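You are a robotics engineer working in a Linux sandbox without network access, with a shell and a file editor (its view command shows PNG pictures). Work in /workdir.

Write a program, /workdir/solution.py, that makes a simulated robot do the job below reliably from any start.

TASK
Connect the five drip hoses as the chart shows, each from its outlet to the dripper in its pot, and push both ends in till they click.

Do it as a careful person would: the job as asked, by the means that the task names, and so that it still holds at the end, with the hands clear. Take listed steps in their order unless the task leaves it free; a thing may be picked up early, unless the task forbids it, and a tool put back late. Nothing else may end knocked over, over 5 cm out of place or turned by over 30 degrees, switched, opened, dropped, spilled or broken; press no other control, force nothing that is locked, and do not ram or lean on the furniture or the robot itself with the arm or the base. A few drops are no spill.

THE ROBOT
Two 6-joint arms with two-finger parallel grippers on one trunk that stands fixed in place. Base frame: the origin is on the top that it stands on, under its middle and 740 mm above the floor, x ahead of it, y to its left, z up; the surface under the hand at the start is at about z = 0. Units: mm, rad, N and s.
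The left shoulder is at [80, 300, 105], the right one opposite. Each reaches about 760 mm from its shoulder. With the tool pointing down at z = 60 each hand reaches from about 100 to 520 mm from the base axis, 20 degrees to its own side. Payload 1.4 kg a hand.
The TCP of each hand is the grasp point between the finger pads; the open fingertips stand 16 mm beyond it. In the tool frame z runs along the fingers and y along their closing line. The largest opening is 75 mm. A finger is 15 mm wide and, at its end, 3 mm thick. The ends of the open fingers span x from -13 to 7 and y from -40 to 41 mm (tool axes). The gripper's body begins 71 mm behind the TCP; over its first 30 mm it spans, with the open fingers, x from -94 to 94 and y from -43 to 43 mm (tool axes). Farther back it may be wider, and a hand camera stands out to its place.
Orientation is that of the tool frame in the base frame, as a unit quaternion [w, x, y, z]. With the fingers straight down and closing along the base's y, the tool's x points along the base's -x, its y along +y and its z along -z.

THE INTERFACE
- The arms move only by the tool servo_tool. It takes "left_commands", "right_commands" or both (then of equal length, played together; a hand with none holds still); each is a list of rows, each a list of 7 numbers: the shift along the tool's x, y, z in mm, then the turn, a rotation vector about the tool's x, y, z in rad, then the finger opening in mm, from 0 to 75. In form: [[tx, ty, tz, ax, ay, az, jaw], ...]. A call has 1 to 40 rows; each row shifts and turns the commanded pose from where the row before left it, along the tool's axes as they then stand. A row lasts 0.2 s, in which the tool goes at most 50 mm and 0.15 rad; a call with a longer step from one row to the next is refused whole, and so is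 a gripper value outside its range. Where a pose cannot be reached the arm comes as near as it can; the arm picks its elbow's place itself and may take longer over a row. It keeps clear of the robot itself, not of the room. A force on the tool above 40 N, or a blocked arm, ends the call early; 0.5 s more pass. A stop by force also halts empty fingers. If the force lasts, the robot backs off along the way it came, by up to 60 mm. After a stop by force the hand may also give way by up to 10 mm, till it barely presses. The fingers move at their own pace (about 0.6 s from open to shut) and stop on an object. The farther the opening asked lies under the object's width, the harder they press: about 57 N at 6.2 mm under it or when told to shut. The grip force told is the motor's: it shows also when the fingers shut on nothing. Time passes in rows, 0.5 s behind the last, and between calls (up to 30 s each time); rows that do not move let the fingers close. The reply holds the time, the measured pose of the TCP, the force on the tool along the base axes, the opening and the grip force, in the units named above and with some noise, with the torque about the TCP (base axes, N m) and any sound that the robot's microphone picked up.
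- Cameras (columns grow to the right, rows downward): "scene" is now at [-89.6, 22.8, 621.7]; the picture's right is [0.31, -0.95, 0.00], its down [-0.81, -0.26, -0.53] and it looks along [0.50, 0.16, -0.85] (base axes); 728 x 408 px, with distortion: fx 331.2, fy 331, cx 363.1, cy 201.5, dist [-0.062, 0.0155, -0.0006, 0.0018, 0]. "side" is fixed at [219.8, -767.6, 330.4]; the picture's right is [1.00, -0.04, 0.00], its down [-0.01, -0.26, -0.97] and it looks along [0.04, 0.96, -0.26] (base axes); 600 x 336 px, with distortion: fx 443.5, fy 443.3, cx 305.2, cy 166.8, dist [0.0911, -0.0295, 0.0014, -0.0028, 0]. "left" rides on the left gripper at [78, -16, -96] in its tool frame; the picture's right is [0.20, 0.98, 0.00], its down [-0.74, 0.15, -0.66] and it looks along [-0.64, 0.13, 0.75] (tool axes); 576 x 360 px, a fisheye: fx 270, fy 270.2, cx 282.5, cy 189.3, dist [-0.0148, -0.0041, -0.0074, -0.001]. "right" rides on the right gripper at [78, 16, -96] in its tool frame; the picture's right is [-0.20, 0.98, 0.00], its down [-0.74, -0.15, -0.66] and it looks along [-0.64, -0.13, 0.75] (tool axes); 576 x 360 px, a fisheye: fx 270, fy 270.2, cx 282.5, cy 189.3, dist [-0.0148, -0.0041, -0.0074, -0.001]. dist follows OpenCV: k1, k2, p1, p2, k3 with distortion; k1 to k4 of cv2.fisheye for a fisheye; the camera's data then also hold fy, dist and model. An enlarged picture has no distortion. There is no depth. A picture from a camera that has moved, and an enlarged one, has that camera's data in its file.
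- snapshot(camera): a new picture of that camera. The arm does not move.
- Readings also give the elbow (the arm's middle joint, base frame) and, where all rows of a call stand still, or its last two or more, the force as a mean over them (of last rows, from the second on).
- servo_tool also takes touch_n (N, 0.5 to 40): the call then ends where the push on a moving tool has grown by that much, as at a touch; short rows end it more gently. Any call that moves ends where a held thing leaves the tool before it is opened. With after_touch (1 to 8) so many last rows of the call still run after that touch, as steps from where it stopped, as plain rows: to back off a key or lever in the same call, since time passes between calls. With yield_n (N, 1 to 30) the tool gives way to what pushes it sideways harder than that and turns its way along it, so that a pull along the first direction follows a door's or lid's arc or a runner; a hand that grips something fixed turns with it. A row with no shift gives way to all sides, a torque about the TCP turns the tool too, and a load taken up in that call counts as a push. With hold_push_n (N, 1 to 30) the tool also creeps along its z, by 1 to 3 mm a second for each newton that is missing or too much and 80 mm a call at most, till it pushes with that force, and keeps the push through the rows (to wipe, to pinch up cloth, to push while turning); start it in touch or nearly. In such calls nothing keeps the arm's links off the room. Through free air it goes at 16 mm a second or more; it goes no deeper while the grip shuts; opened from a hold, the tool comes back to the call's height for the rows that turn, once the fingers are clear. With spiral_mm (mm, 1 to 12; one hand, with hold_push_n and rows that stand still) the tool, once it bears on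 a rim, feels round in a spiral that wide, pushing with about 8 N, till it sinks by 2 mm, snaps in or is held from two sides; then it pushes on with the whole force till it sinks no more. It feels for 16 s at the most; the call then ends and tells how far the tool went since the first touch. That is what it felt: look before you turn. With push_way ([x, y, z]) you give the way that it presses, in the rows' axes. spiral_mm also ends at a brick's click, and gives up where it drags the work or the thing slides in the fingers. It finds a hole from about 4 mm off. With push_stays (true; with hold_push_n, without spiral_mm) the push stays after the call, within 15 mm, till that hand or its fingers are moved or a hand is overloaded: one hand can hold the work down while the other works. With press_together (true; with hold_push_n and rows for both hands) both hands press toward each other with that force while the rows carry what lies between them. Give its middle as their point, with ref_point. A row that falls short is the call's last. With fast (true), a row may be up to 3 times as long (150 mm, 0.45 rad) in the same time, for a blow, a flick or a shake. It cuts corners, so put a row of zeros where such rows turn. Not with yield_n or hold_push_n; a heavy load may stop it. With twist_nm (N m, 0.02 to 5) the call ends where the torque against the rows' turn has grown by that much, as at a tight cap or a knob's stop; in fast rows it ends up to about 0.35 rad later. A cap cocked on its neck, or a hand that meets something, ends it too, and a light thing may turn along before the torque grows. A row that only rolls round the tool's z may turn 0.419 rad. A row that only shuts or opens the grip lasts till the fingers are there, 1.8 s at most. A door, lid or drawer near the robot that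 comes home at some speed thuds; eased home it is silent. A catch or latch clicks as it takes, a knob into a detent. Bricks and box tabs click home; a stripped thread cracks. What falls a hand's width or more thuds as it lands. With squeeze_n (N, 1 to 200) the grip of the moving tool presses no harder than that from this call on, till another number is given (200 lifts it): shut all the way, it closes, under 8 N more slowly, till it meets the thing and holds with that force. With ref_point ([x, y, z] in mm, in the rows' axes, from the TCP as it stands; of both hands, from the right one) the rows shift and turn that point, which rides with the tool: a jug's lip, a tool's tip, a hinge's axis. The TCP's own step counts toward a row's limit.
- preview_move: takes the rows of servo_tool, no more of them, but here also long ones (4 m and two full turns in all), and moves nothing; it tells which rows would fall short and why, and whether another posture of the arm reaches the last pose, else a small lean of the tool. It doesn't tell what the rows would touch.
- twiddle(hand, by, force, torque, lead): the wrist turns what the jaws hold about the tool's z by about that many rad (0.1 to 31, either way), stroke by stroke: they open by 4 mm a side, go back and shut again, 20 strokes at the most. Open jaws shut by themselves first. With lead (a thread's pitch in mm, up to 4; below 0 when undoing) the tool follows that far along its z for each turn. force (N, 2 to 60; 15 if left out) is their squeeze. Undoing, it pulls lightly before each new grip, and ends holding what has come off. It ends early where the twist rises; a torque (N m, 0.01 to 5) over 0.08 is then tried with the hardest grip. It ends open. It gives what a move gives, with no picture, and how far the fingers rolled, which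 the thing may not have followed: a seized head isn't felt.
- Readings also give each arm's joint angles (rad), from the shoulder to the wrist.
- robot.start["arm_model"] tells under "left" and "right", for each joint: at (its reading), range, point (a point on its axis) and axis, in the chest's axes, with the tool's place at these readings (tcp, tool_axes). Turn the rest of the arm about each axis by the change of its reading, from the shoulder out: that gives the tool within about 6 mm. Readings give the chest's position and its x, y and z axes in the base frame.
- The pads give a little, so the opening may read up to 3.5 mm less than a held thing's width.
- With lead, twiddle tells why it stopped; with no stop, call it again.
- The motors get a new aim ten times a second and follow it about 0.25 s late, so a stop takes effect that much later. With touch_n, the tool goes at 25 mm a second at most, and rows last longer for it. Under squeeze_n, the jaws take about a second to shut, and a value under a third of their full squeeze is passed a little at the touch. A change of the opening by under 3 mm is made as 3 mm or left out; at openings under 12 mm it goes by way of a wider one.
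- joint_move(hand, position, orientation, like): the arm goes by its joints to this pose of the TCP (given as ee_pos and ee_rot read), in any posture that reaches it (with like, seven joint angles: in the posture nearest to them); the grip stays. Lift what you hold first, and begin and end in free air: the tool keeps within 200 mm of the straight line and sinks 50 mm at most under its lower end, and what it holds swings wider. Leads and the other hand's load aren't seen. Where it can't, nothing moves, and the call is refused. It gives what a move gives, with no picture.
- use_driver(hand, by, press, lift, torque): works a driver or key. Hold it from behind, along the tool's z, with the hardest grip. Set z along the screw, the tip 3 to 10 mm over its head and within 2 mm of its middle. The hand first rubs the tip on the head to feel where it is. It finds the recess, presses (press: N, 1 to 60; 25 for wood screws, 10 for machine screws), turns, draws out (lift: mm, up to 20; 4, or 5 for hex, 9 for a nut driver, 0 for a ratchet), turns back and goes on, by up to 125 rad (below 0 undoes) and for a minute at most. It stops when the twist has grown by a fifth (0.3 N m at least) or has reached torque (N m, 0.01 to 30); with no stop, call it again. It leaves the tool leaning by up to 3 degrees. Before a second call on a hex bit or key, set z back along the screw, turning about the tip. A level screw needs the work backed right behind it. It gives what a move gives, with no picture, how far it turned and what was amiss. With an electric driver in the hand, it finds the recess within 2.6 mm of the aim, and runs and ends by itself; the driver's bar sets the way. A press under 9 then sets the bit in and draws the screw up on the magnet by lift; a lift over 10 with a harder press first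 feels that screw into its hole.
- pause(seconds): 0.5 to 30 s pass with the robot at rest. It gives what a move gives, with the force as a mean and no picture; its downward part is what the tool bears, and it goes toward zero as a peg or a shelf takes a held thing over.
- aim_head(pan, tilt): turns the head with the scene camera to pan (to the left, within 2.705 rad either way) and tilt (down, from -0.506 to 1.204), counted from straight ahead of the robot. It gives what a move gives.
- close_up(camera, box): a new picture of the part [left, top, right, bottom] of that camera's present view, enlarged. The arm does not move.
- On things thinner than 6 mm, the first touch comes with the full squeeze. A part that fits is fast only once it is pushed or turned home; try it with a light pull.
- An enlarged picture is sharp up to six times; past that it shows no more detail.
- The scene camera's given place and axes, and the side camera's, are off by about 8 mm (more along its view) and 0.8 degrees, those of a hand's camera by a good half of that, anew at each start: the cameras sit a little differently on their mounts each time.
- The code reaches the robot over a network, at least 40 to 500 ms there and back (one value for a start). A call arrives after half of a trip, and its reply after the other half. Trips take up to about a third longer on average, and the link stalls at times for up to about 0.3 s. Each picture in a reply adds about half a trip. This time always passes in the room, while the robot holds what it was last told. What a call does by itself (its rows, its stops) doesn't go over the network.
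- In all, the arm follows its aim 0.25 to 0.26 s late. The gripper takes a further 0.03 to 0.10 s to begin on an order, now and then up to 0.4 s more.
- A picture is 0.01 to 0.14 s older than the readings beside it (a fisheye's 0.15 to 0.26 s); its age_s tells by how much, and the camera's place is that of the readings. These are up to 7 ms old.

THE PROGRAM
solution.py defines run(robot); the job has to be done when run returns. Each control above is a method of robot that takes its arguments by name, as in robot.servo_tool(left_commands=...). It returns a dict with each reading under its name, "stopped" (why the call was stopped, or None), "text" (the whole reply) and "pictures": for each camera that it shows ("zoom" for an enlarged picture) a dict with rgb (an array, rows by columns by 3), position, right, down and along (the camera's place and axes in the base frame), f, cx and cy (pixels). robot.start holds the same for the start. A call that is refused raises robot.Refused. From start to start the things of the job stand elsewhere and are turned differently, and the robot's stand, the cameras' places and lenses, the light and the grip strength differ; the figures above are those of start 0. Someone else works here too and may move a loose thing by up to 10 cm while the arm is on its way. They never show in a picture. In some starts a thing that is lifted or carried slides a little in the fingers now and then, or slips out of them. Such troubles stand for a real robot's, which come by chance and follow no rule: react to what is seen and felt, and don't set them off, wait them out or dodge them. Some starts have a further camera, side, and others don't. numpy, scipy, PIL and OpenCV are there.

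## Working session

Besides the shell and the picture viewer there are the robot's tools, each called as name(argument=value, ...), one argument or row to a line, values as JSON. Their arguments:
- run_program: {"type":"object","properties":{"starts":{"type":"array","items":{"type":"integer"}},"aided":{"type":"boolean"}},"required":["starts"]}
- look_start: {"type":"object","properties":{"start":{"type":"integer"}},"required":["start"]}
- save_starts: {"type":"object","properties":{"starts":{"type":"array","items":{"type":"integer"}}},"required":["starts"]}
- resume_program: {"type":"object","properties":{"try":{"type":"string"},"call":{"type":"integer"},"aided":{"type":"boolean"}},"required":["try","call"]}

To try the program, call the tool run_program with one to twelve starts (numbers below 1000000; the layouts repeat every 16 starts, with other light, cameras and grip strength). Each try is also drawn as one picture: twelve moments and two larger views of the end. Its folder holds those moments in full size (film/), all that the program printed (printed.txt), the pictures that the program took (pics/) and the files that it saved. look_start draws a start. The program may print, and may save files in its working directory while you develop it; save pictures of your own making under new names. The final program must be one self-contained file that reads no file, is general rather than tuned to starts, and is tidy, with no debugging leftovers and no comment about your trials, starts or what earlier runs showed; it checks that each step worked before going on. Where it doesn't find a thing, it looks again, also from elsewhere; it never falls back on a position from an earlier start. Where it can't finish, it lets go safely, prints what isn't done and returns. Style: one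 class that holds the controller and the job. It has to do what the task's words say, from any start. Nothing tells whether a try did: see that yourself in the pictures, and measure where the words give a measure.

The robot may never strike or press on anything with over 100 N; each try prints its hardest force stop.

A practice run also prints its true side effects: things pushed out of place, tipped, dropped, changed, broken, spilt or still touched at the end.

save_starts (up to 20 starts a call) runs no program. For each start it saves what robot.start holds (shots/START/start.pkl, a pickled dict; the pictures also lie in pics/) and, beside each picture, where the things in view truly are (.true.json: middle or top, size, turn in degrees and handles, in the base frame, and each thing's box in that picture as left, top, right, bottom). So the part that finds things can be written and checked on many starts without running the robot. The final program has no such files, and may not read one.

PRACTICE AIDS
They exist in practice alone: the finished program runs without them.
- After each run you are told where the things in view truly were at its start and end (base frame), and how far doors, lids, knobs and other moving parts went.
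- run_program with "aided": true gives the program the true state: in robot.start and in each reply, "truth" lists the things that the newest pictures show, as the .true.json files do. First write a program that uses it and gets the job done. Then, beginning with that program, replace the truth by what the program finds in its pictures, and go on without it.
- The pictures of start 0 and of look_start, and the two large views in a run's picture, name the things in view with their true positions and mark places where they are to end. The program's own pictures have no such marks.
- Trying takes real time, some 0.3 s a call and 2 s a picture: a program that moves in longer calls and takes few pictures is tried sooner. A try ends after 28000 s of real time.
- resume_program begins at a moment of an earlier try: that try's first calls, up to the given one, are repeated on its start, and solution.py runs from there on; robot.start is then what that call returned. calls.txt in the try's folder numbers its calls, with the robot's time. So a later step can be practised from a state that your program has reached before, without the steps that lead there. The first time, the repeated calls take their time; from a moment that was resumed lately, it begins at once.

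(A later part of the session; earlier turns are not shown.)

```bash
cd /workdir; cat src/1_core.py src/5_motion.py
```

```text
"""Connects five drip hoses, each from its outlet on the manifold to the dripper in its pot.

The chart is read with the head camera, and the arms and cameras are calibrated on the manifold's
digits and the chart's icons.  Each hose end is then picked up with a leaning hand, set upright
into its socket under the hand camera, gripped again from above and pushed till it clicks.
Lengths are in mm and angles in rad; places are in the base frame unless a name says otherwise.
"""
import itertools
from types import SimpleNamespace as Bag

import cv2
import numpy as np
from scipy.optimize import least_squares
from scipy.spatial.transform import Rotation

UP = np.array([0.0, 0.0, 1.0])
FLAT = np.array([1.0, 1.0, 0.0])
DEG = np.pi / 180
CUBE = np.array(list(itertools.product((-1.0, 1.0), repeat=3)))

# The arms.
JOINTS = [0, 1, 3, 4, 5, 6]                              # the readings that belong to real joints
SHOULDER, UPPER_ARM, FOREARM, WRIST = (20.0, 41.0), 264.0, (245.0, 60.0), 74.0
WRIST_IN_TOOL = np.array([-44.0, 0.0, -166.3])
STIFFNESS = np.array([80.0, 80.0, 80.0, 10.0, 10.0, 10.0]) * 1000       # N mm per rad
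FINGER_TIP = np.array([6.0, 1.5, 15.0])                  # the end as the camera sees it, when shut
FRICTION = np.array([5.0, 9.0, 9.0, 10.0, 8.0, 7.0]) / 1000             # a joint's lag in rad


def unit(v):
    v = np.asarray(v, float)
    return v / (np.linalg.norm(v, axis=-1, keepdims=True) + 1e-12)


def length(v):
    return np.linalg.norm(v, axis=-1)


def level(azimuth):
    """The horizontal direction of an azimuth."""
    return np.stack([np.cos(azimuth), np.sin(azimuth), np.zeros_like(azimuth, float)], -1)


def azimuth_of(v):
    return np.arctan2(v[1], v[0])


def turn(vector):
    return cv2.Rodrigues(np.asarray(vector, float))[0]


def turn_vector(matrix):
    return Rotation.from_matrix(matrix).as_rotvec()


def axes_from(z, x):
    """The right-handed axes with this z, and with x as near to the given one as can be."""
    z = unit(z)
    x = unit(x - z * (x @ z))
    return np.column_stack([x, np.cross(z, x), z])


def holding(pin, front, angle):
    """The tool's axes when a pin points along `pin`, at `angle` to the fingers.

    The hand and its camera lie toward `front`, which is square to the pin.
    """
    return axes_from(np.cos(angle) * pin - np.sin(angle) * front,
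                     np.sin(angle) * pin + np.cos(angle) * front)


def picking(azimuth, angle):
    """The tool's axes over a lying connector whose pin points to `azimuth`."""
    return holding(level(azimuth), UP, angle)


def plugging(heading, angle):
    """The tool's axes at an upright connector that the hand comes to along `heading`."""
    return holding(-UP, -level(heading), angle)


def forward(arm, q):
    """The tool's place and axes, and a point on and the direction of each joint's axis."""
    steps = [(0, 0, 0), (SHOULDER[0], 0, SHOULDER[1]), (0, 0, UPPER_ARM),
             (FOREARM[0], 0, FOREARM[1]), (0, 0, -WRIST), (0, 0, 0)]
    own = np.array([(0, 0, -arm.side), (0, 1, 0), (0, 1, 0), (0, 1, 0),
                    (arm.side, 0, 0), (0, 0, arm.side)], float)
    angles = q - np.array([0, 0, 1, 1, 1, 0]) * np.pi / 2
    place, axes, points, directions = arm.base, np.eye(3), [], []
    for step, axis, angle in zip(steps, own, angles):
        place = place + axes @ step
        points.append(place)
        directions.append(axes @ axis)
        axes = axes @ turn(axis * angle)
    axes = axes * [-1, 1, -1]
    return place - axes @ WRIST_IN_TOOL, axes, np.array(points), np.array(directions)


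def inverse(arm, place, axes):
    """The joint angles for a pose of the tool; not finite where it is out of reach."""
    wrist = place + axes @ WRIST_IN_TOOL - arm.base
    swing = azimuth_of(wrist)
    m = turn(-swing * UP) @ (axes * [-1, 1, -1])
    pitch, yaw = np.arctan2(m[0, 2], m[2, 2]), -np.arcsin(np.clip(m[1, 2], -1, 1))
    out = np.hypot(*wrist[:2]) - SHOULDER[0] + WRIST * np.sin(pitch)
    up = wrist[2] - SHOULDER[1] + WRIST * np.cos(pitch)
    forearm = np.hypot(*FOREARM)
    cosine = (out ** 2 + up ** 2 - UPPER_ARM ** 2 - forearm ** 2) / (2 * UPPER_ARM * forearm)
    if abs(cosine) > 1:
        return np.full(6, np.nan)
    bend = np.arccos(cosine)
    lift = np.arctan2(out, up) - np.arctan2(forearm * np.sin(bend), UPPER_ARM + forearm * cosine)
    elbow = bend - np.arctan2(*FOREARM) + np.pi / 2
    return np.array([-arm.side * swing, lift, elbow, pitch - lift - elbow + np.pi,
                     arm.side * yaw + np.pi / 2, arm.side * np.arctan2(m[1, 0], m[1, 1])])


def joint_room(arm, q):
    """How far the joint nearest to its limit is from it; -1 for a pose out of reach."""
    if not np.isfinite(q).all():
        return -1.0
    return min((q - arm.limits[:, 0]).min(), (arm.limits[:, 1] - q).min())


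def joint_load(arm, q, force, at):
    """The joints' torques for a force at a point that is given in the tool's axes."""
    place, axes, points, directions = forward(arm, q)
    return np.cross(directions, place + axes @ at - points) @ force


def joint_error(arm, q):
    """By how much the joints truly stand off their readings: a bias, and a sag under the hand."""
    moment = joint_load(arm, q, -UP, np.array([-30.0, 0.0, -100.0])) / 100
    return arm.bias + arm.sag * moment


def truly(arm, q):
    """What `forward` gives, for where the arm truly is at these readings."""
    place, axes, points, directions = forward(arm, q + joint_error(arm, q))
    return place + arm.shift, axes, points + arm.shift, directions


# Poses over the table that show the digits and icons: back from and beside the middle outlet,
# height, and the hand's heading and angle in degrees.
CALIBRATION_POSES = [(60, 230, 160, 0, 20), (120, 90, 110, 20, 50), (60, -70, 110, 10, 50),
                     (160, -70, 130, -50, 20), (180, -10, 170, -50, 60), (130, 50, 150, -70, 50),
                     (120, 100, 130, -140, -10)]


PARKED = np.array([-0.35, -0.55, 1.25, 1.35, np.pi / 2, 0.0])     # upright, out of the head's view
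LEAN, STEEP = 62 * DEG, 28 * DEG          # the fingers' angle to the pin: to set it in, to push it
GRASP = np.array([0.5, 0.0, 13.5])        # a held connector's middle, in the tool's axes
JAW = 24.0                                # the opening round a connector
HOVER = 42.0                              # how high over a thing the hand takes its last look
TETHER = 310.0                            # how far from its plugged end a hose's free end may be laid
SIDE_ROOM = 500.0                                                 # the arms stay within this y


def arm_shape(arm, q, jaw):
    """Balls (x, y, z, radius) that stand for the fingers, gripper, camera, wrist and forearm."""
    place, axes, joints, directions = truly(arm, q)
    finger = [(7, 3, 16), (-7, 3, 16), (7, 7, -5), (-23, 7, 0), (-39, 11, -15), (-54, 14, -25),
              (-68, 17, -34), (-84, 19, -39), (-100, 20, -44), (7, 15, -35), (7, 22, -62)]
    hand = [(x, side * (jaw / 2 + y), z, 0) for x, y, z in finger for side in (-1, 1)]
    hand += [(x, y, -75, 0) for x in (-94, -44, 7) for y in (-43, 0, 43)]
    hand = np.array(hand + [(*arm.eye + (7, 0, -12), 18), (40, 0, -120, 8), (-44, 0, -110, 32)], float)
    hand[:, :3] = place + hand[:, :3] @ axes.T
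    wrist = [joints[4] + directions[4] * arm.side * out for out in (0, 45, 90)]
    forearm = np.linspace(joints[3], joints[2], 4)
    return np.vstack([hand, np.column_stack([[*wrist, *forearm], np.full(7, 33.0)])])


class DripHoseJob:
    """The controller of both arms, and the job.  A step that fails raises RuntimeError."""

    def __init__(self, robot):
        self.robot = robot
        self.reply = robot.start
        self.head = Bag(name="scene", mount=np.zeros(6))
        self.arms = [self.new_arm("left", 1), self.new_arm("right", -1)]
        self.clicks = 0
        self.white = None
        self.manifold = None
        self.chart_x = None
        self.pots = {}
        self.hoses = []

    def new_arm(self, name, side):
        start = self.robot.start
        model = start["arm_model"][name]
        arm = Bag(name=name, side=side, base=np.add(model["point"][0], start["chest position"]),
                  limits=np.array(model["range"])[JOINTS], jaw=75.0, parked=False, held=None,
                  shift=np.zeros(3), bias=np.zeros(6), sag=np.zeros(6), mount=np.zeros(6))
        arm.command, arm.view = self.joints(arm), view_of(start["pictures"][name])
        place, axes = self.pose(arm)
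        arm.eye, arm.gaze = (arm.view.place - place) @ axes, axes.T @ arm.view.axes
        return arm

    # ------------------------------------------------------------------ moving

    def joints(self, arm):
        """The joint angles as the motors read them."""
        axes = Rotation.from_quat(np.roll(self.reply[arm.name + "_ee_rot"], -1)).as_matrix()
        q = inverse(arm, np.array(self.reply[arm.name + "_ee_pos"]), axes)
        return q if np.isfinite(q).all() else np.array(self.reply[arm.name + "_joint angles"])[JOINTS]

    def pose(self, arm, q=None):
        """The tool's true place and axes, now or at these readings."""
        return truly(arm, self.joints(arm) if q is None else q)[:2]

    @staticmethod
    def solve(arm, point, axes, at=np.zeros(3)):
        """The readings at which the tool's point `at` is truly at `point`, with these axes."""
        q = inverse(arm, point - axes @ at - arm.shift, axes)
        return q - joint_error(arm, q) if np.isfinite(q).all() else q

    def command(self, arm, path, jaw=None, pace=1.0, rest=0):
        """Leads the joints' command through the angles of `path`."""
        if min(joint_room(arm, q) for q in path) < -0.02:
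            raise RuntimeError("a pose is out of reach")
        arm.jaw, arm.parked = float(arm.jaw if jaw is None else jaw), False
        rows = []
        for goal in path:
            fine = [forward(arm, q)[:2] for q in np.linspace(arm.command, goal, 5)]
            count = 4 * max(max(length(b - a) / 40, length(turn_vector(p.T @ q)) / 0.125)
                            for (a, p), (b, q) in zip(fine, fine[1:]))
            poses = [forward(arm, q)[:2] for q in np.linspace(arm.command, goal, int(count / pace) + 2)]
            rows += [[*(p.T @ (b - a)).tolist(), *turn_vector(p.T @ q).tolist(), arm.jaw]
                     for (a, p), (b, q) in zip(poses, poses[1:])]
            arm.command = goal
        rows += [[0.0] * 6 + [arm.jaw]] * rest
        for first in range(0, len(rows), 40):
            self.reply = self.robot.servo_tool(**{arm.name + "_commands": rows[first:first + 40]})
            heard = str(self.reply.get("heard"))
            self.clicks += "snap" in heard or "click" in heard
            if self.reply["stopped"]:
                arm.command = self.joints(arm)
                raise RuntimeError(f"the {arm.name} arm stopped: {self.reply['stopped']}")

    def follow(self, arm, path, **how):
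        """Moves the joints through `path`, leading each by what its friction makes it lag."""
        before = [self.joints(arm), *path[:-1]]
        self.command(arm, [q + FRICTION * np.tanh((q - last) / 0.005)
                           for q, last in zip(path, before)], **how)

    def glide(self, arm, point, axes=None, at=np.zeros(3), **how):
        """Takes the tool's point `at` straight to `point`, turning evenly to `axes`."""
        place, now = self.pose(arm)
        start = place + now @ at
        twist = np.zeros(3) if axes is None else turn_vector(axes @ now.T)
        count = int(max(length(point - start) / 25, length(twist) / 0.08)) + 1
        self.follow(arm, [self.solve(arm, start + (point - start) * t, turn(twist * t) @ now, at)
                          for t in np.arange(1, count + 1) / count], **how)

    def travel(self, arm, goal, **how):
        """Goes by the joints to `goal`, with the shoulder raised as far as the way needs."""
        start = self.joints(arm)
        if joint_room(arm, goal) < 0:
            raise RuntimeError("a pose is out of reach")

        def room(q):
            return self.room(arm, q, arm.jaw, wide=True)

        needed = min(25.0, room(start) - 3, room(goal) - 3)
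        ways = []
        for lift in (0.0, 0.1, 0.2, 0.3, 0.45, 0.6):
            raised = np.array([0, lift, 0, 0, 0, 0])
            ways.append((min(room(q - raised) for q in np.linspace(start, goal, 14)), lift))
            if ways[-1][0] >= needed:
                break
        raised = np.array([0, max(ways)[1], 0, 0, 0, 0])
        self.follow(arm, [start - raised, goal - raised, goal] if raised.any() else [goal], **how)

    def landing(self, arm, q, at, z):
        """Where the tool's point `at` gets to height z by the shoulder alone, and the readings there."""
        q = q.copy()
        for _ in range(3):
            place, axes, joints, directions = truly(arm, q)
            point = place + axes @ at
            q[1] += (z - point[2]) / np.cross(directions[1], point - joints[1])[2]
        return point, q

    def trim(self, arm, at, goal, within=0.6):
        """Turns the wrist till the shoulder alone would land the tool's point `at` on `goal`.

        The big joints stick and slip by several millimetres, so they rest in the meantime.
        """
        for _ in range(6):
            q = self.joints(arm)
            point, landed = self.landing(arm, q, at, goal[2])
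            miss = (goal - point)[:2]
            if length(miss) < within:
                return
            effects = []
            for nudge in np.eye(6)[3:] * 0.01:
                moved, other = self.landing(arm, q + nudge, at, goal[2])
                effects.append([*(moved - point)[:2] * 100, (other - landed)[1] * 3000])
            terms = np.vstack([np.transpose(effects), np.diag([10.0, 10.0, 12.0])])
            change = np.r_[0, 0, 0, np.linalg.lstsq(terms, np.r_[miss, np.zeros(4)], rcond=None)[0]]
            way = np.sign(change) * (abs(change) > 0.0012)
            lead = way * np.maximum(way * (arm.command - q), 0.8 * FRICTION)
            self.command(arm, [np.where(way != 0, q + lead + 0.8 * change, arm.command)])

    def lower(self, arm, at, z):
        """Lets the tool's point `at` down to height z by the shoulder alone."""
        q = self.joints(arm)
        self.command(arm, [q])
        self.command(arm, [self.landing(arm, q, at, z)[1] + FRICTION * np.eye(6)[1]], pace=0.15)

    def press(self, arm, q, at, forces):
        """Applies these forces in turn with the tool's point `at`, which rests at the readings q."""
        self.command(arm, [q + joint_load(arm, q, force, at) / STIFFNESS for force in forces], pace=0.6)

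    def relax(self, arm):
        """Takes all push off the joints."""
        self.command(arm, [self.joints(arm)], pace=0.6)

    def park(self, arm):
        """Swings the arm out of the head's view, and ties its command to the readings again."""
        if not arm.parked:
            self.travel(arm, PARKED)
            place, axes = forward(arm, PARKED)[:2]
            self.reply = self.robot.joint_move(
                hand=arm.name, position=place.tolist(),
                orientation=np.roll(Rotation.from_matrix(axes).as_quat(), 1).tolist())
            arm.command, arm.parked = PARKED, True

    def room(self, arm, q, jaw, wide=False, tips=True):
        """How far the arm is from the things and from the robot itself; -1 if it can't get there."""
        if joint_room(arm, q) < (0 if wide else 0.05):
            return -1.0
        balls = arm_shape(arm, q, jaw)[0 if tips else 8:]
        shoulder, elbow = truly(arm, q)[2][1:3]
        own = [(*point, 42) for point in np.linspace(shoulder, elbow, 8)]
        own += [(*other.base[:2], z, 62) for other in self.arms for z in (40, 100)]
        own += [(-0.15 * z, 0, z, 50) for z in range(0, 500, 40)]
        own, hand = np.array(own), balls[:-4, None]
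        apart = length(hand[..., :3] - own[:, :3]) - hand[..., 3] - own[:, 3]
        return min(self.clearance(balls, wide), apart.min())

    def clearance(self, balls, wide=False):
        """How far these balls are from the table and what stands on it.

        With `wide`, the room that plants and plugged hoses take up counts too.
        """
        points, z = balls[:, :3], balls[:, 2]
        gaps = [z, SIDE_ROOM + 25 - abs(points[:, 1])]
        if self.manifold:
            along, back, _ = ((points - self.manifold.place) @ self.manifold.axes).T
            slope = 0.6 * (z - DIGIT_Z) - 0.8 * (back + DIGIT_AHEAD)
            gaps.append(np.max([abs(along - 10) - 150, abs(back + 8) - 26, z - OUTLET_Z, slope], 0))
        if self.chart_x:
            gaps.append(self.chart_x - points[:, 0])
        for pot in self.pots.values():
            away = length((points - pot.middle) * FLAT)
            gaps.append(np.maximum(away - POT_RADIUS, z - (PLANT_Z if wide else RIM_Z)))
            gaps.append(np.maximum(away - 25, z - DRIPPER_Z))
        for socket in [socket for hose in self.hoses for socket in hose.sockets if socket.plugged]:
            away = length((points - socket.place) * FLAT)
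            gaps.append(np.maximum(away - (55 if wide else 7), z - socket.place[2] - (75 if wide else 30)))
        return np.min(gaps - balls[:, 3])

    def bodies(self):
        """The corners of the manifold and of each pot with its plant."""
        box = [(along, back, z) for along in (-139, 160) for back, z in
               ((-33, 0), (-31, 4), (-8, OUTLET_Z), (17, OUTLET_Z), (17, 0))]
        ring = level(np.arange(12) * np.pi / 6)
        pot = np.vstack([ring * 36, ring * (POT_RADIUS + 2) + RIM_Z * UP, ring * 30 + PLANT_Z * UP])
        return [self.manifold.place + box @ self.manifold.axes.T,
                *(pot + other.middle * FLAT for other in self.pots.values())]

    # ------------------------------------------------------------------ looking

    def take(self, camera, box=None):
        """A picture, or a close-up of a box in it, and the arm's readings for it."""
        q = None if camera is self.head else self.joints(camera)
        if box:
            return view_of(self.robot.close_up(camera=camera.name, box=box)["pictures"]["zoom"]), q
        camera.view = view_of(self.robot.snapshot(camera=camera.name)["pictures"][camera.name])
        return camera.view, q

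    def box_round(self, camera, points):
        """The box of the camera's picture that holds all these points."""
        q = None if camera is self.head else self.joints(camera)
        pixels = project(self.corrected(camera, camera.view, q), points)
        size = np.array(camera.view.rgb.shape[1::-1])
        span = np.clip(np.ptp(pixels, axis=0), 40, size)
        corner = np.clip((pixels.min(0) + pixels.max(0) - span) / 2, 0, size - span)
        return [int(n) for n in (*corner, *corner + span)]

    def corrected(self, camera, view, q):
        """The view from where the camera truly is."""
        place, axes = view.place, view.axes
        if q is not None:
            tool, frame = self.pose(camera, q)
            place, axes = tool + frame @ camera.eye, frame @ camera.gaze
        return placed(view, place + axes @ camera.mount[:3], axes @ turn(camera.mount[3:]))

    def look(self, camera, points=None):
        """A picture from where the camera truly is; with `points`, a close-up of them."""
        box = None if points is None else self.box_round(camera, points)
        return self.corrected(camera, *self.take(camera, box))

    def aim_head(self, pan=0.0, tilt=0.88):
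        self.reply = self.robot.aim_head(pan=pan, tilt=tilt)
        return self.take(self.head)[0]

    # ------------------------------------------------------------------ getting to know the scene

    def survey(self):
        """Reads the chart, calibrates arms and cameras, and finds the sockets."""
        for arm in self.arms:
            self.command(arm, [arm.command - [0, 0.3, 0, 0, 0, 0]], pace=0.6)
            self.park(arm)
        for pan, tilt in ((0.0, 0.88), (0.0, 0.7), (0.2, 0.8), (-0.2, 0.8)):
            whole = self.aim_head(pan, tilt)
            corners = [(x, y, DIGIT_Z) for x in (290, 490) for y in (-250, 250)]
            front = self.take(self.head, self.box_round(self.head, corners))[0]
            digits = digit_row(front)
            if digits is None:
                continue
            corners = digits[2] + [(x, y, z) for x, z in ((180, 90), (280, 320)) for y in (-240, 170)]
            back = self.take(self.head, self.box_round(self.head, corners))[0]
            chart = read_chart(back)
            if chart:
                break
        else:
            raise RuntimeError("the manifold or the chart was not found")
        self.white = white_of(whole.rgb)
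        self.place_manifold(digits)
        self.calibrate(digits, front, back)
        self.aim_head()
        self.find_pots(list(POT_HUES))
        for number, (colour, pot) in enumerate(chart):
            place = self.manifold.place + self.manifold.axes @ (PITCH * (number - 2), 0, OUTLET_Z)
            outlet = Bag(name=f"outlet {number + 1}", place=place, height=OUTLET_HEIGHT, pot=None, plugged=False)
            self.hoses.append(Bag(colour=colour, sockets=[outlet, self.pots[pot].dripper], setbacks=0))

    def place_manifold(self, digits):
        along = unit((digits[4] - digits[0]) * FLAT)
        back = np.cross(UP, along)
        self.manifold = Bag(place=digits.mean(0) * FLAT + DIGIT_AHEAD * back,
                            axes=np.column_stack([along, back, UP]))

    def find_pots(self, names):
        """Looks with the head for these pots, first where they last stood, and for their drippers."""
        row = self.manifold.place + (50, 0, RIM_Z)
        views = []
        for name in names:
            seen, near = 0, []
            if name in self.pots:
                near = [self.look(self.head, self.pots[name].middle + (110, 130, 0) * CUBE)]
                rim, seen = find_pot(near, self.white, name, self.pots[name].middle, 110)
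            if seen < 0.45:
                near = views = views or [self.look(self.head, row + (0, y, 0) + (130, 190, 0) * CUBE)
                                         for y in (-270, 0, 270)]
                rim, seen = find_pot(views, self.white, name, row, (230, 500))
            if seen < 0.25:
                raise RuntimeError(f"the {name} pot was not found")
            guess = rim * FLAT + DRIPPER_Z * UP
            ring, score = max((find_ring(view, guess, 24) for view in near), key=lambda found: found[1])
            dripper = Bag(name=f"the {name} pot", height=DRIPPER_HEIGHT, pot=name, plugged=False)
            pot = self.pots.setdefault(name, Bag(dripper=dripper))
            pot.middle, pot.dripper.place = rim, ring if score > 0.5 else guess

    def calibrate(self, digits, *head_views):
        """Shows the digits and icons to each hand camera from several poses, and its fingertips."""
        shots = [(self.head, view, None) for view in head_views]
        fingers = []
        for arm in self.arms:
            fingers.append(self.sight_fingers(arm))
            for back, aside, height, heading, angle in CALIBRATION_POSES:
                q = inverse(arm, self.manifold.place + (-back, arm.side * aside, height),
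                            plugging(arm.side * heading * DEG, angle * DEG))
                if joint_room(arm, q) > 0.05:
                    self.travel(arm, q, jaw=0, rest=1)
                    shots.append((arm, *self.take(arm)))
            self.park(arm)
        self.adjust(digits, shots, fingers)

    def sight_fingers(self, arm):
        """The tips of the open fingers in a close-up, cleared of what lies behind them."""
        box, pictures = None, []
        for heading in arm.side * DEG * np.array([15.0, -40.0, -70.0]):
            place = arm.base * FLAT + 200 * level(heading) + 110 * UP
            self.travel(arm, inverse(arm, place, plugging(heading, 5 * DEG)), jaw=75, rest=1)
            tip = FINGER_TIP + (0, self.reply[arm.name + "_grip_width"] / 2, 0)
            tips = np.array([tip, tip * (1, -1, 1)])
            place, axes = self.pose(arm)
            box = box or self.box_round(arm, place + (tips * (1, 1.7, 1)) @ axes.T)
            view, q = self.take(arm, box)
            pictures.append(view.rgb)
        view.rgb = np.max(pictures, 0)
        expected, behind = (project(self.corrected(arm, view, q), place + (tips - back) @ axes.T)
                            for back in (0, (6, 0, 32)))
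        found = finger_tips(view, expected, behind)
        if found is None or length(found - expected).max() > 0.25 * view.focal[0]:
            raise RuntimeError(f"the {arm.name} camera does not show the fingertips")
        return arm, view, q, tips, found

    def adjust(self, digits, shots, fingers):
        """Fits the joints' errors, the cameras' mounts and the landmarks to all the pictures."""
        spots = [(digit_spots(view), icon_spots(view)) for _, view, _ in shots]
        icons = spots[1][1]
        names = sorted(icons, key=lambda name: -icons[name][1])
        marks = Bag(row=np.array([*digits.mean(0)[:2], azimuth_of(digits[4] - digits[0])]), slip=np.zeros((5, 3)),
                    icons=np.array([on_level(shots[1][1], icons[name], 135 + 40 * i)
                                    for i, name in enumerate(names)]))
        unknowns = [(marks, "row", (20, 20, 0.05)), (marks, "slip", (0.7, 0.3, 0.3)), (marks, "icons", 40),
                    (self.head, "mount", (7, 7, 16, 0.012, 0.012, 0.012))]
        for arm in self.arms:
            unknowns += [(arm, "shift", (7, 4, 4)), (arm, "bias", np.repeat((0.014, 0.04), 3)),
                         (arm, "sag", (0, 0.002, 0.002, 0.005, 0.005, 0)),
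                         (arm, "mount", (4, 4, 9, 0.008, 0.008, 0.008))]
        first = [getattr(owner, name).copy() for owner, name, _ in unknowns]
        cuts = np.cumsum([value.size for value in first])

        def landmarks(x):
            for (owner, name, spread), value, part in zip(unknowns, first, np.split(x, cuts)):
                setattr(owner, name, value + part.reshape(value.shape) * spread)
            row = (*marks.row[:2], DIGIT_Z) + np.outer(np.arange(-2, 3) * DIGIT_PITCH, level(marks.row[2]))
            return np.vstack([row + marks.slip[:, [1, 0, 2]], marks.icons])

        def misfit(x):
            points = landmarks(x)
            errors = [project(self.corrected(*shot), points[[i for i, _ in seen]]) - [pixel for _, pixel in seen]
                      for shot, seen in zip(shots, pairs) if seen]
            for arm, view, q, tips, found in fingers:
                place, axes = self.pose(arm, q)
                errors.append((project(self.corrected(arm, view, q), place + tips @ axes.T) - found) / 2)
            errors = np.concatenate(errors).ravel()
            return np.concatenate([x, errors * (1 + (errors / soft) ** 2) ** -0.3 / 0.6])

        x = np.zeros(cuts[-1])
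        for gate, soft in ((None, 8.0), (9.0, 2.0), (4.0, 1.0)):
            row = landmarks(x)[:5]
            pairs = [match_digits(project(self.corrected(*shot), row), found, gate)
                     + [(5 + names.index(name), pixel) for name, pixel in named.items()]
                     for shot, (found, named) in zip(shots, spots)]
            x = least_squares(misfit, x, max_nfev=8, diff_step=None).x
        points = landmarks(x)
        for arm in self.arms:
            if sum(i < 5 for shot, seen in zip(shots, pairs) if shot[0] is arm for i, _ in seen) < 12:
                raise RuntimeError(f"the {arm.name} arm could not be calibrated")
        self.place_manifold(points[:5])
        self.chart_x = points[5:, 0].min() - 15
```

```bash
cd /workdir; cat src/6_job.py
```

```text
    def scan(self):
        """Maps the table with the head, and finds the connectors that lie on it."""
        for arm in self.arms:
            self.park(arm)
        grids = [grid_round(np.array([270, 245.5 * side, BODY_RADIUS]), (230, 245), 1.0) for side in (-1, 1)]
        halves = [tint_maps(self.look(self.head, [(x, side * y, 0) for x in (40, 480) for y in (-20, 470)]),
                            grid, self.bodies()) for side, grid in zip((-1, 1), grids)]
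        self.grid = np.hstack(grids)
        self.maps = {name: np.hstack([half[name] for half in halves]) for name in TINTS}
        for hose in self.hoses:
            hose.open = [socket for socket in hose.sockets if not socket.plugged]
            found = find_ends(self.maps, self.grid, hose.colour)
            hose.ends = [end for end in found if end.score > 0.74][:len(hose.open)]
            for end in hose.ends:
                end.cluttered = clutter(self.maps, self.grid, end, 22) > 30
            self.say(hose.colour, [(*np.int32(e.middle[:2]).tolist(), round(e.azimuth / DEG), round(float(e.score), 2), int(clutter(self.maps, self.grid, e, 22))) for e in found])  #D

    # ------------------------------------------------------------------ choosing the next step

    def can_take(self, arm, middle, azimuth, angle, margin=2.0):
        """Whether the hand has room to take, at this angle to it, what lies there."""
        return all(self.room(arm, self.solve(arm, middle + rise * UP, picking(azimuth, angle), GRASP),
                             JAW, tips=False) > margin for rise in (0, HOVER))

    def best_heading(self, arm, socket):
        """The heading along which this arm best plugs into the socket, or None."""
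        plugged = [other.place for hose in self.hoses for other in hose.sockets if other.plugged]
        costs = {}
        for heading in np.arange(-70, 71, 10) * DEG:
            poses = [self.solve(arm, socket.place + (PIN_TIP + gap) * UP, plugging(heading, angle), GRASP)
                     for gap, angle in ((45, LEAN), (-7, LEAN), (-7, STEEP))]
            if min(joint_room(arm, q) for q in poses) < 0.08:
                continue
            room = min(self.room(arm, q, 12, tips=False) for q in poses)
            sight = socket.place - np.outer(np.arange(20, 160, 5), level(heading))
            beside = min((length((sight - place) * FLAT).min() for place in plugged), default=30)
            if room > 2:
                costs[heading] = (abs(heading + arm.side * 0.2) + 0.08 * max(10 - room, 0)
                                  + 0.04 * max(22 - beside, 0))
        return min(costs, key=costs.get, default=None)

    def pluggers(self, hose):
        """Each arm that can plug into an open socket of this hose, with the socket and a heading."""
        ways = [(arm, socket, self.best_heading(arm, socket)) for arm in self.arms for socket in hose.open]
        return [way for way in ways if way[2] is not None]

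    def next_plug(self):
        """The best hose, end, arm, socket and heading to plug as things lie, or None."""
        options = []
        for hose in self.hoses:
            ways = self.pluggers(hose)
            takes = [(end, *way) for end in hose.ends for way in ways
                     if self.can_take(way[0], end.middle, end.azimuth, LEAN)]
            for end, arm, socket, heading in takes:
                if end.cluttered:
                    continue
                cost = 2 * hose.setbacks - end.middle[0] / 1000
                if len(hose.open) == 2:
                    others = [other for other in hose.ends if other is not end]
                    follows = [other for other, _, second, _ in takes if other is not end and second is not socket]
                    drag = max((length(other.middle - socket.place) - 340 for other in others), default=100)
                    cost += (1 + 1.5 * bool(socket.pot) + 2 * (not follows) + max(drag, 0) / 200
                             + any(other.cluttered for other in follows))
                options.append((cost, hose, end, arm, socket, heading))
        return min(options, key=lambda option: option[0])[1:] if options else None

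    def handles(self, hose, end):
        """Where to take hold to move an end: by its connector, or else by a clear piece of hose."""
        if end and not end.cluttered:
            yield end
        pieces = [piece for piece in find_pieces(self.maps, self.grid, hose.colour)
                  if clutter(self.maps, self.grid, piece, 9) < 8]
        if end:
            pieces.sort(key=lambda piece: length(piece.middle - end.middle))
            for piece in pieces:
                away = end.middle - piece.middle
                if 32 < length(away) < 220:
                    piece.azimuth += np.pi * (level(piece.azimuth) @ away < 0)
                    yield piece

    def spots(self, hose, end, handle):
        """Places and azimuths to lay a connector at, by this handle; the best first."""
        others = [other.middle for other in hose.ends if other is not end]
        fixed = [socket.place for socket in hose.sockets if socket.plugged]
        root = (fixed + others + [end.middle - HOSE_LENGTH * level(end.azimuth)])[0] * FLAT
        litter = np.max([self.maps[name] for name in CHART_BARS if name != hose.colour], 0)
        free = cv2.distanceTransform(np.uint8(blur(litter, 1.5) < 0.5), cv2.DIST_L2, 5)
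        places = np.repeat(self.grid[70:340:15, 110:-110:15].reshape(-1, 3), 5, 0)
        bends = np.resize([0, -0.4, 0.4, -0.8, 0.8], len(places))
        azimuths = azimuth_of((places - root).T) + bends
        clear = laid_on(free, *(places - self.grid[0, 0]).T[:2], azimuths, [10, -10, -30, -50], [0] * 4).min(1)
        span = length(places - root)
        costs = (length(places - end.middle) / 150 + 2 * abs(bends) + 0.2 * np.maximum(32 - clear, 0)
                 + abs(span - (TETHER - 25 if fixed else HOSE_LENGTH)) / 60 + 100 * (bool(fixed) & (span > TETHER)))
        return [(places[i], azimuths[i]) for i in np.argsort(costs)[:500] if costs[i] < 100]

    def next_move(self):
        """An arm, a handle and its new pose that leave some connector ready to plug, or None."""
        for hose in sorted(self.hoses, key=lambda hose: hose.setbacks + len(hose.open) / 3):
            ways = self.pluggers(hose)
            for end in sorted(hose.ends, key=lambda end: end.cluttered):
                for handle in itertools.islice(self.handles(hose, end), 12):
                    grips = [(arm, flip) for arm in self.arms for flip in (0, np.pi)
                             if self.can_take(arm, handle.middle, handle.azimuth + flip, np.pi / 2)]
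                    for place, azimuth in self.spots(hose, end, handle) if grips else ():
                        if not any(all(self.can_take(arm, place, azimuth + off, LEAN, 7) for off in (0, -0.3, 0.3))
                                   for arm in self.arms if any(way[0] is arm for way in ways)):
                            continue
                        goal = place - length(end.middle - handle.middle) * level(azimuth)
                        for arm, flip in grips:
                            if self.can_take(arm, goal, azimuth + flip, np.pi / 2, 10):
                                return hose, arm, handle, flip, goal, azimuth
        return None

    # ------------------------------------------------------------------ picking up and laying down

    def take_up(self, arm, thing, angle, flip=0.0):
        """Takes a lying connector or piece of hose, with the fingers at this angle to it."""
        finder = find_pieces if thing.width == HOSE_WIDTH else find_ends
        for _ in range(3):
            axes = picking(thing.azimuth + flip, angle)
            self.travel(arm, self.solve(arm, thing.middle + HOVER * UP, axes, GRASP), jaw=JAW, rest=1)
            grid = grid_round(thing.middle, 60, 1.0)
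            self.tag = 'pick'  #D
            found = finder(tint_maps(self.look(arm), grid, self.bodies()), grid, thing.colour)
            if not found:
                raise RuntimeError(f"the {thing.colour} hose is not where it was")
            last, thing = thing, min(found, key=lambda other: length(other.middle - thing.middle))
            if finder is find_pieces:
                thing.azimuth += np.pi * (np.cos(thing.azimuth - last.azimuth) < 0)
            self.say('seen', thing.middle - last.middle, '%.1f %.2f' % ((thing.azimuth - last.azimuth) / DEG, thing.score))  #D
            if not self.can_take(arm, thing.middle, thing.azimuth + flip, angle, 0):
                raise RuntimeError(f"there is no room to take the {thing.colour} hose")
            if length(thing.middle - last.middle) < 10 and np.cos(thing.azimuth - last.azimuth) > 0.98:
                break
        axes = picking(thing.azimuth + flip, angle)
        self.glide(arm, thing.middle + 14 * UP, axes, GRASP, pace=0.5)
        self.trim(arm, GRASP, thing.middle, 1.2)
        self.lower(arm, GRASP, 1.0 if angle == LEAN else -2.5)
        self.note(arm, 'down', thing.middle)  #D
        self.command(arm, [arm.command], jaw=0, rest=4)
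        self.note(arm, 'shut', thing.middle)  #D
        width = self.reply[arm.name + "_grip_width"]
        if not thing.width - 2.5 < width < thing.width + (0.6 if angle == LEAN else 2.5):
            raise RuntimeError(f"the {thing.colour} hose was not taken cleanly")
        arm.held = Bag(place=thing.middle, axes=axes, width=width)
        self.glide(arm, thing.middle + 45 * UP, axes, GRASP, pace=0.6)
        self.check_grip(arm)

    def check_grip(self, arm):
        if self.reply[arm.name + "_grip_width"] < arm.held.width - 2.5:
            arm.held = None
            raise RuntimeError(f"the hose slipped out of the {arm.name} hand")

    def lay_down(self, arm, place, axes, approach=np.zeros(3)):
        """Lays what the hand holds on the table, coming from `approach` off the place."""
        self.travel(arm, self.solve(arm, place + approach + 35 * UP, axes, GRASP), pace=0.7)
        self.glide(arm, place + 12 * UP, axes, GRASP, pace=0.6)
        self.lower(arm, GRASP, BODY_RADIUS - 1)
        arm.held = None
        self.command(arm, [arm.command], jaw=JAW, rest=2)
        self.glide(arm, place + 70 * UP, axes, GRASP)

    def move_end(self, arm, handle, flip, goal, azimuth):
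        """Lays a hose's end elsewhere, drawing the last stretch so that what trails lies straight."""
        self.take_up(arm, handle, np.pi / 2, flip)
        axes = picking(azimuth + flip, np.pi / 2)
        approach = level(azimuth) * (30 if handle.width == HOSE_WIDTH else -50)
        if not self.can_take(arm, goal + approach, azimuth + flip, np.pi / 2):
            approach = np.zeros(3)
        self.lay_down(arm, goal, axes, approach)

    # ------------------------------------------------------------------ plugging in

    def sight(self, arm, socket=None, first=False):
        """Finds the held pin anew in a close-up, and the socket that it is over.

        Distances along the view come from sizes and are less sure, so they are averaged.
        """
        self.check_grip(arm)
        held, (place, axes) = arm.held, self.pose(arm)
        tip, pin = place + axes @ held.tip, axes @ held.pin
        corners = [tip - 4 * pin + 14 * CUBE]
        if socket:
            corners.append(socket.place - 7 * UP + (20 if first else 14) * CUBE)
        view = self.look(arm, np.vstack(corners))
        across, along, pin, score = fit_pin(view, tip, pin)
        self.say('pin', across @ axes, along @ axes, '%.2f' % score)  #D
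        if score < 0.33:
            raise RuntimeError("the pin is not to be seen in the fingers")
        slid = socket is None or length(across) > 0.8
        held.tip, held.pin = held.tip + (across + along * (1 if slid else 0.3)) @ axes, pin @ axes
        if socket:
            before = socket.place  #D
            if first:
                socket.place, score = find_socket(view, socket.place, socket.height)
            else:
                across, along, score = fit_socket(view, socket.place, socket.height)
                socket.place = socket.place + across + 0.6 * along
            self.say('socket', socket.place - before, '%.2f' % score)  #D
            if score < 0.3:
                raise RuntimeError(f"{socket.name} is not to be seen")

    def set_in(self, arm, socket, heading):
        """Sets the held pin into the mouth of the socket, where it stands by itself."""
        held, axes, ahead = arm.held, plugging(heading, LEAN), level(heading)
        self.tag = 'set'  #D
        self.travel(arm, self.solve(arm, socket.place + 70 * UP - 60 * ahead, axes, held.tip))
        self.check_grip(arm)
        self.glide(arm, socket.place + 40 * UP, axes, held.tip, pace=0.6, rest=1)
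        self.sight(arm, socket, first=True)
        for beyond in (-0.5, -0.5, -2.0, 1.0, -0.5, -3.5, 2.5, -0.5):
            self.glide(arm, socket.place + 10 * UP, axes, held.tip, pace=0.4, rest=1)
            for _ in range(3):
                self.sight(arm, socket)
                aim = socket.place + beyond * ahead
                miss = length(self.landing(arm, self.joints(arm), held.tip, aim[2])[0] - aim)
                self.trim(arm, held.tip, aim)
                if miss < 2.0:
                    break
            self.lower(arm, held.tip, socket.place[2] - 3)
            self.note(arm, 'lowered', socket.place, held.tip)  #D
            if self.work_in(arm, socket):
                return
        raise RuntimeError(f"the pin did not go into {socket.name}")

    def work_in(self, arm, socket):
        """Circles lightly on the socket and then presses; tells whether the pin sank."""
        circling = [size * level(i * np.pi / 4) - 3 * UP for i, size in enumerate(np.linspace(0.8, 1.8, 14))]
        self.press(arm, self.joints(arm), arm.held.tip, circling + [-6 * UP, -10 * UP, -10 * UP])
        self.relax(arm)
        place, axes = self.pose(arm)
        self.note(arm, 'worked', socket.place, arm.held.tip)  #D
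        return (place + axes @ arm.held.tip)[2] < socket.place[2] - 3.0

    def push_home(self, arm, socket, heading):
        """Grips the standing connector again, more from above, and pushes till it clicks."""
        place, axes = self.pose(arm)
        hold = place + axes @ arm.held.tip + (PIN_TIP + 4) * UP
        arm.held = None
        self.relax(arm)
        self.command(arm, [arm.command], jaw=JAW + 2, rest=2)
        self.glide(arm, hold, plugging(heading, STEEP), GRASP, pace=0.6)
        self.note(arm, 'pivoted', hold); self.tag = 'pivot'; self.look(arm, socket.place + 24 * CUBE)  #D
        self.command(arm, [arm.command], jaw=0, rest=4)
        if self.reply[arm.name + "_grip_width"] < 9:
            raise RuntimeError(f"the connector did not stay in {socket.name}")
        q, clicks = self.joints(arm), self.clicks
        for force in range(14, 39, 4):
            self.press(arm, q, GRASP, [-force * UP])
            self.note(arm, 'push %d' % force, hold)  #D
            if self.clicks > clicks:
                socket.plugged = True
                return
        raise RuntimeError(f"the connector did not click into {socket.name}")

    def plug(self, arm, end, socket, heading):
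        self.take_up(arm, end, LEAN)
        arm.held.pin = np.array([np.sin(LEAN), 0, np.cos(LEAN)])
        arm.held.tip = GRASP + PIN_TIP * arm.held.pin
        self.tag = 'hand'  #D
        self.sight(arm)
        self.set_in(arm, socket, heading)
        self.push_home(arm, socket, heading)

    def withdraw(self, arm):
        """Leaves the work: lays back what the hand holds, or else opens and backs away."""
        self.relax(arm)
        place, axes = self.pose(arm)
        back = -unit(axes[:, 2] * FLAT)
        upright = axes[2, 0] < 0
        if not arm.held:
            self.command(arm, [arm.command], jaw=JAW + 2, rest=2)
        if upright:
            if arm.held:
                self.glide(arm, place + 25 * UP, pace=0.5)
            self.glide(arm, place + 45 * back + 28 * UP, pace=0.6)
            self.glide(arm, place + 110 * back + 70 * UP)
        else:
            self.glide(arm, place + 50 * UP, pace=0.6)
        if arm.held:
            self.lay_down(arm, arm.held.place, arm.held.axes)

    # ------------------------------------------------------------------ the job

    def step(self):
        """Plugs one end in, or lays one so that it can be plugged; False if neither can be done."""
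        self.tag = 'table'  #D
        self.scan()
        plan = self.next_plug()
        if plan and plan[3].pot:
            self.find_pots([plan[3].pot])
            plan = self.next_plug()
        move = None if plan else self.next_move()
        if not plan and not move:
            return False
        hose, arm = (plan[0], plan[2]) if plan else move[:2]
        self.say('==', hose.colour, arm.name, *(('PLUG', plan[3].name, plan[1].middle, round(plan[4] / DEG)) if plan else ('MOVE', move[2].middle, move[2].width, move[4], round(move[5] / DEG))))  #D
        try:
            if plan:
                self.plug(arm, plan[1], *plan[3:])
            else:
                hose.setbacks += 0.3
                self.move_end(*move[1:])
        except RuntimeError as trouble:
            print(f"{hose.colour} hose: {trouble}")
            self.say('FAIL', trouble)  #D
            hose.setbacks += 1
        self.withdraw(arm)
        return True

    def run(self):
        self.survey()
        self.dump()  #D
        for _ in range(30):
            if all(socket.plugged for hose in self.hoses for socket in hose.sockets) or not self.step():
                break
            self.dump()  #D
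        self.tag = 'table'; self.scan(); self.tag = 'end'; self.look(self.head, self.manifold.place + (60, 0, 70) + (130, 300, 70) * CUBE)  #D
        for hose in self.hoses:
            for socket in hose.sockets:
                if not socket.plugged:
                    print(f"Not done: the {hose.colour} hose is not in {socket.name}.")
```

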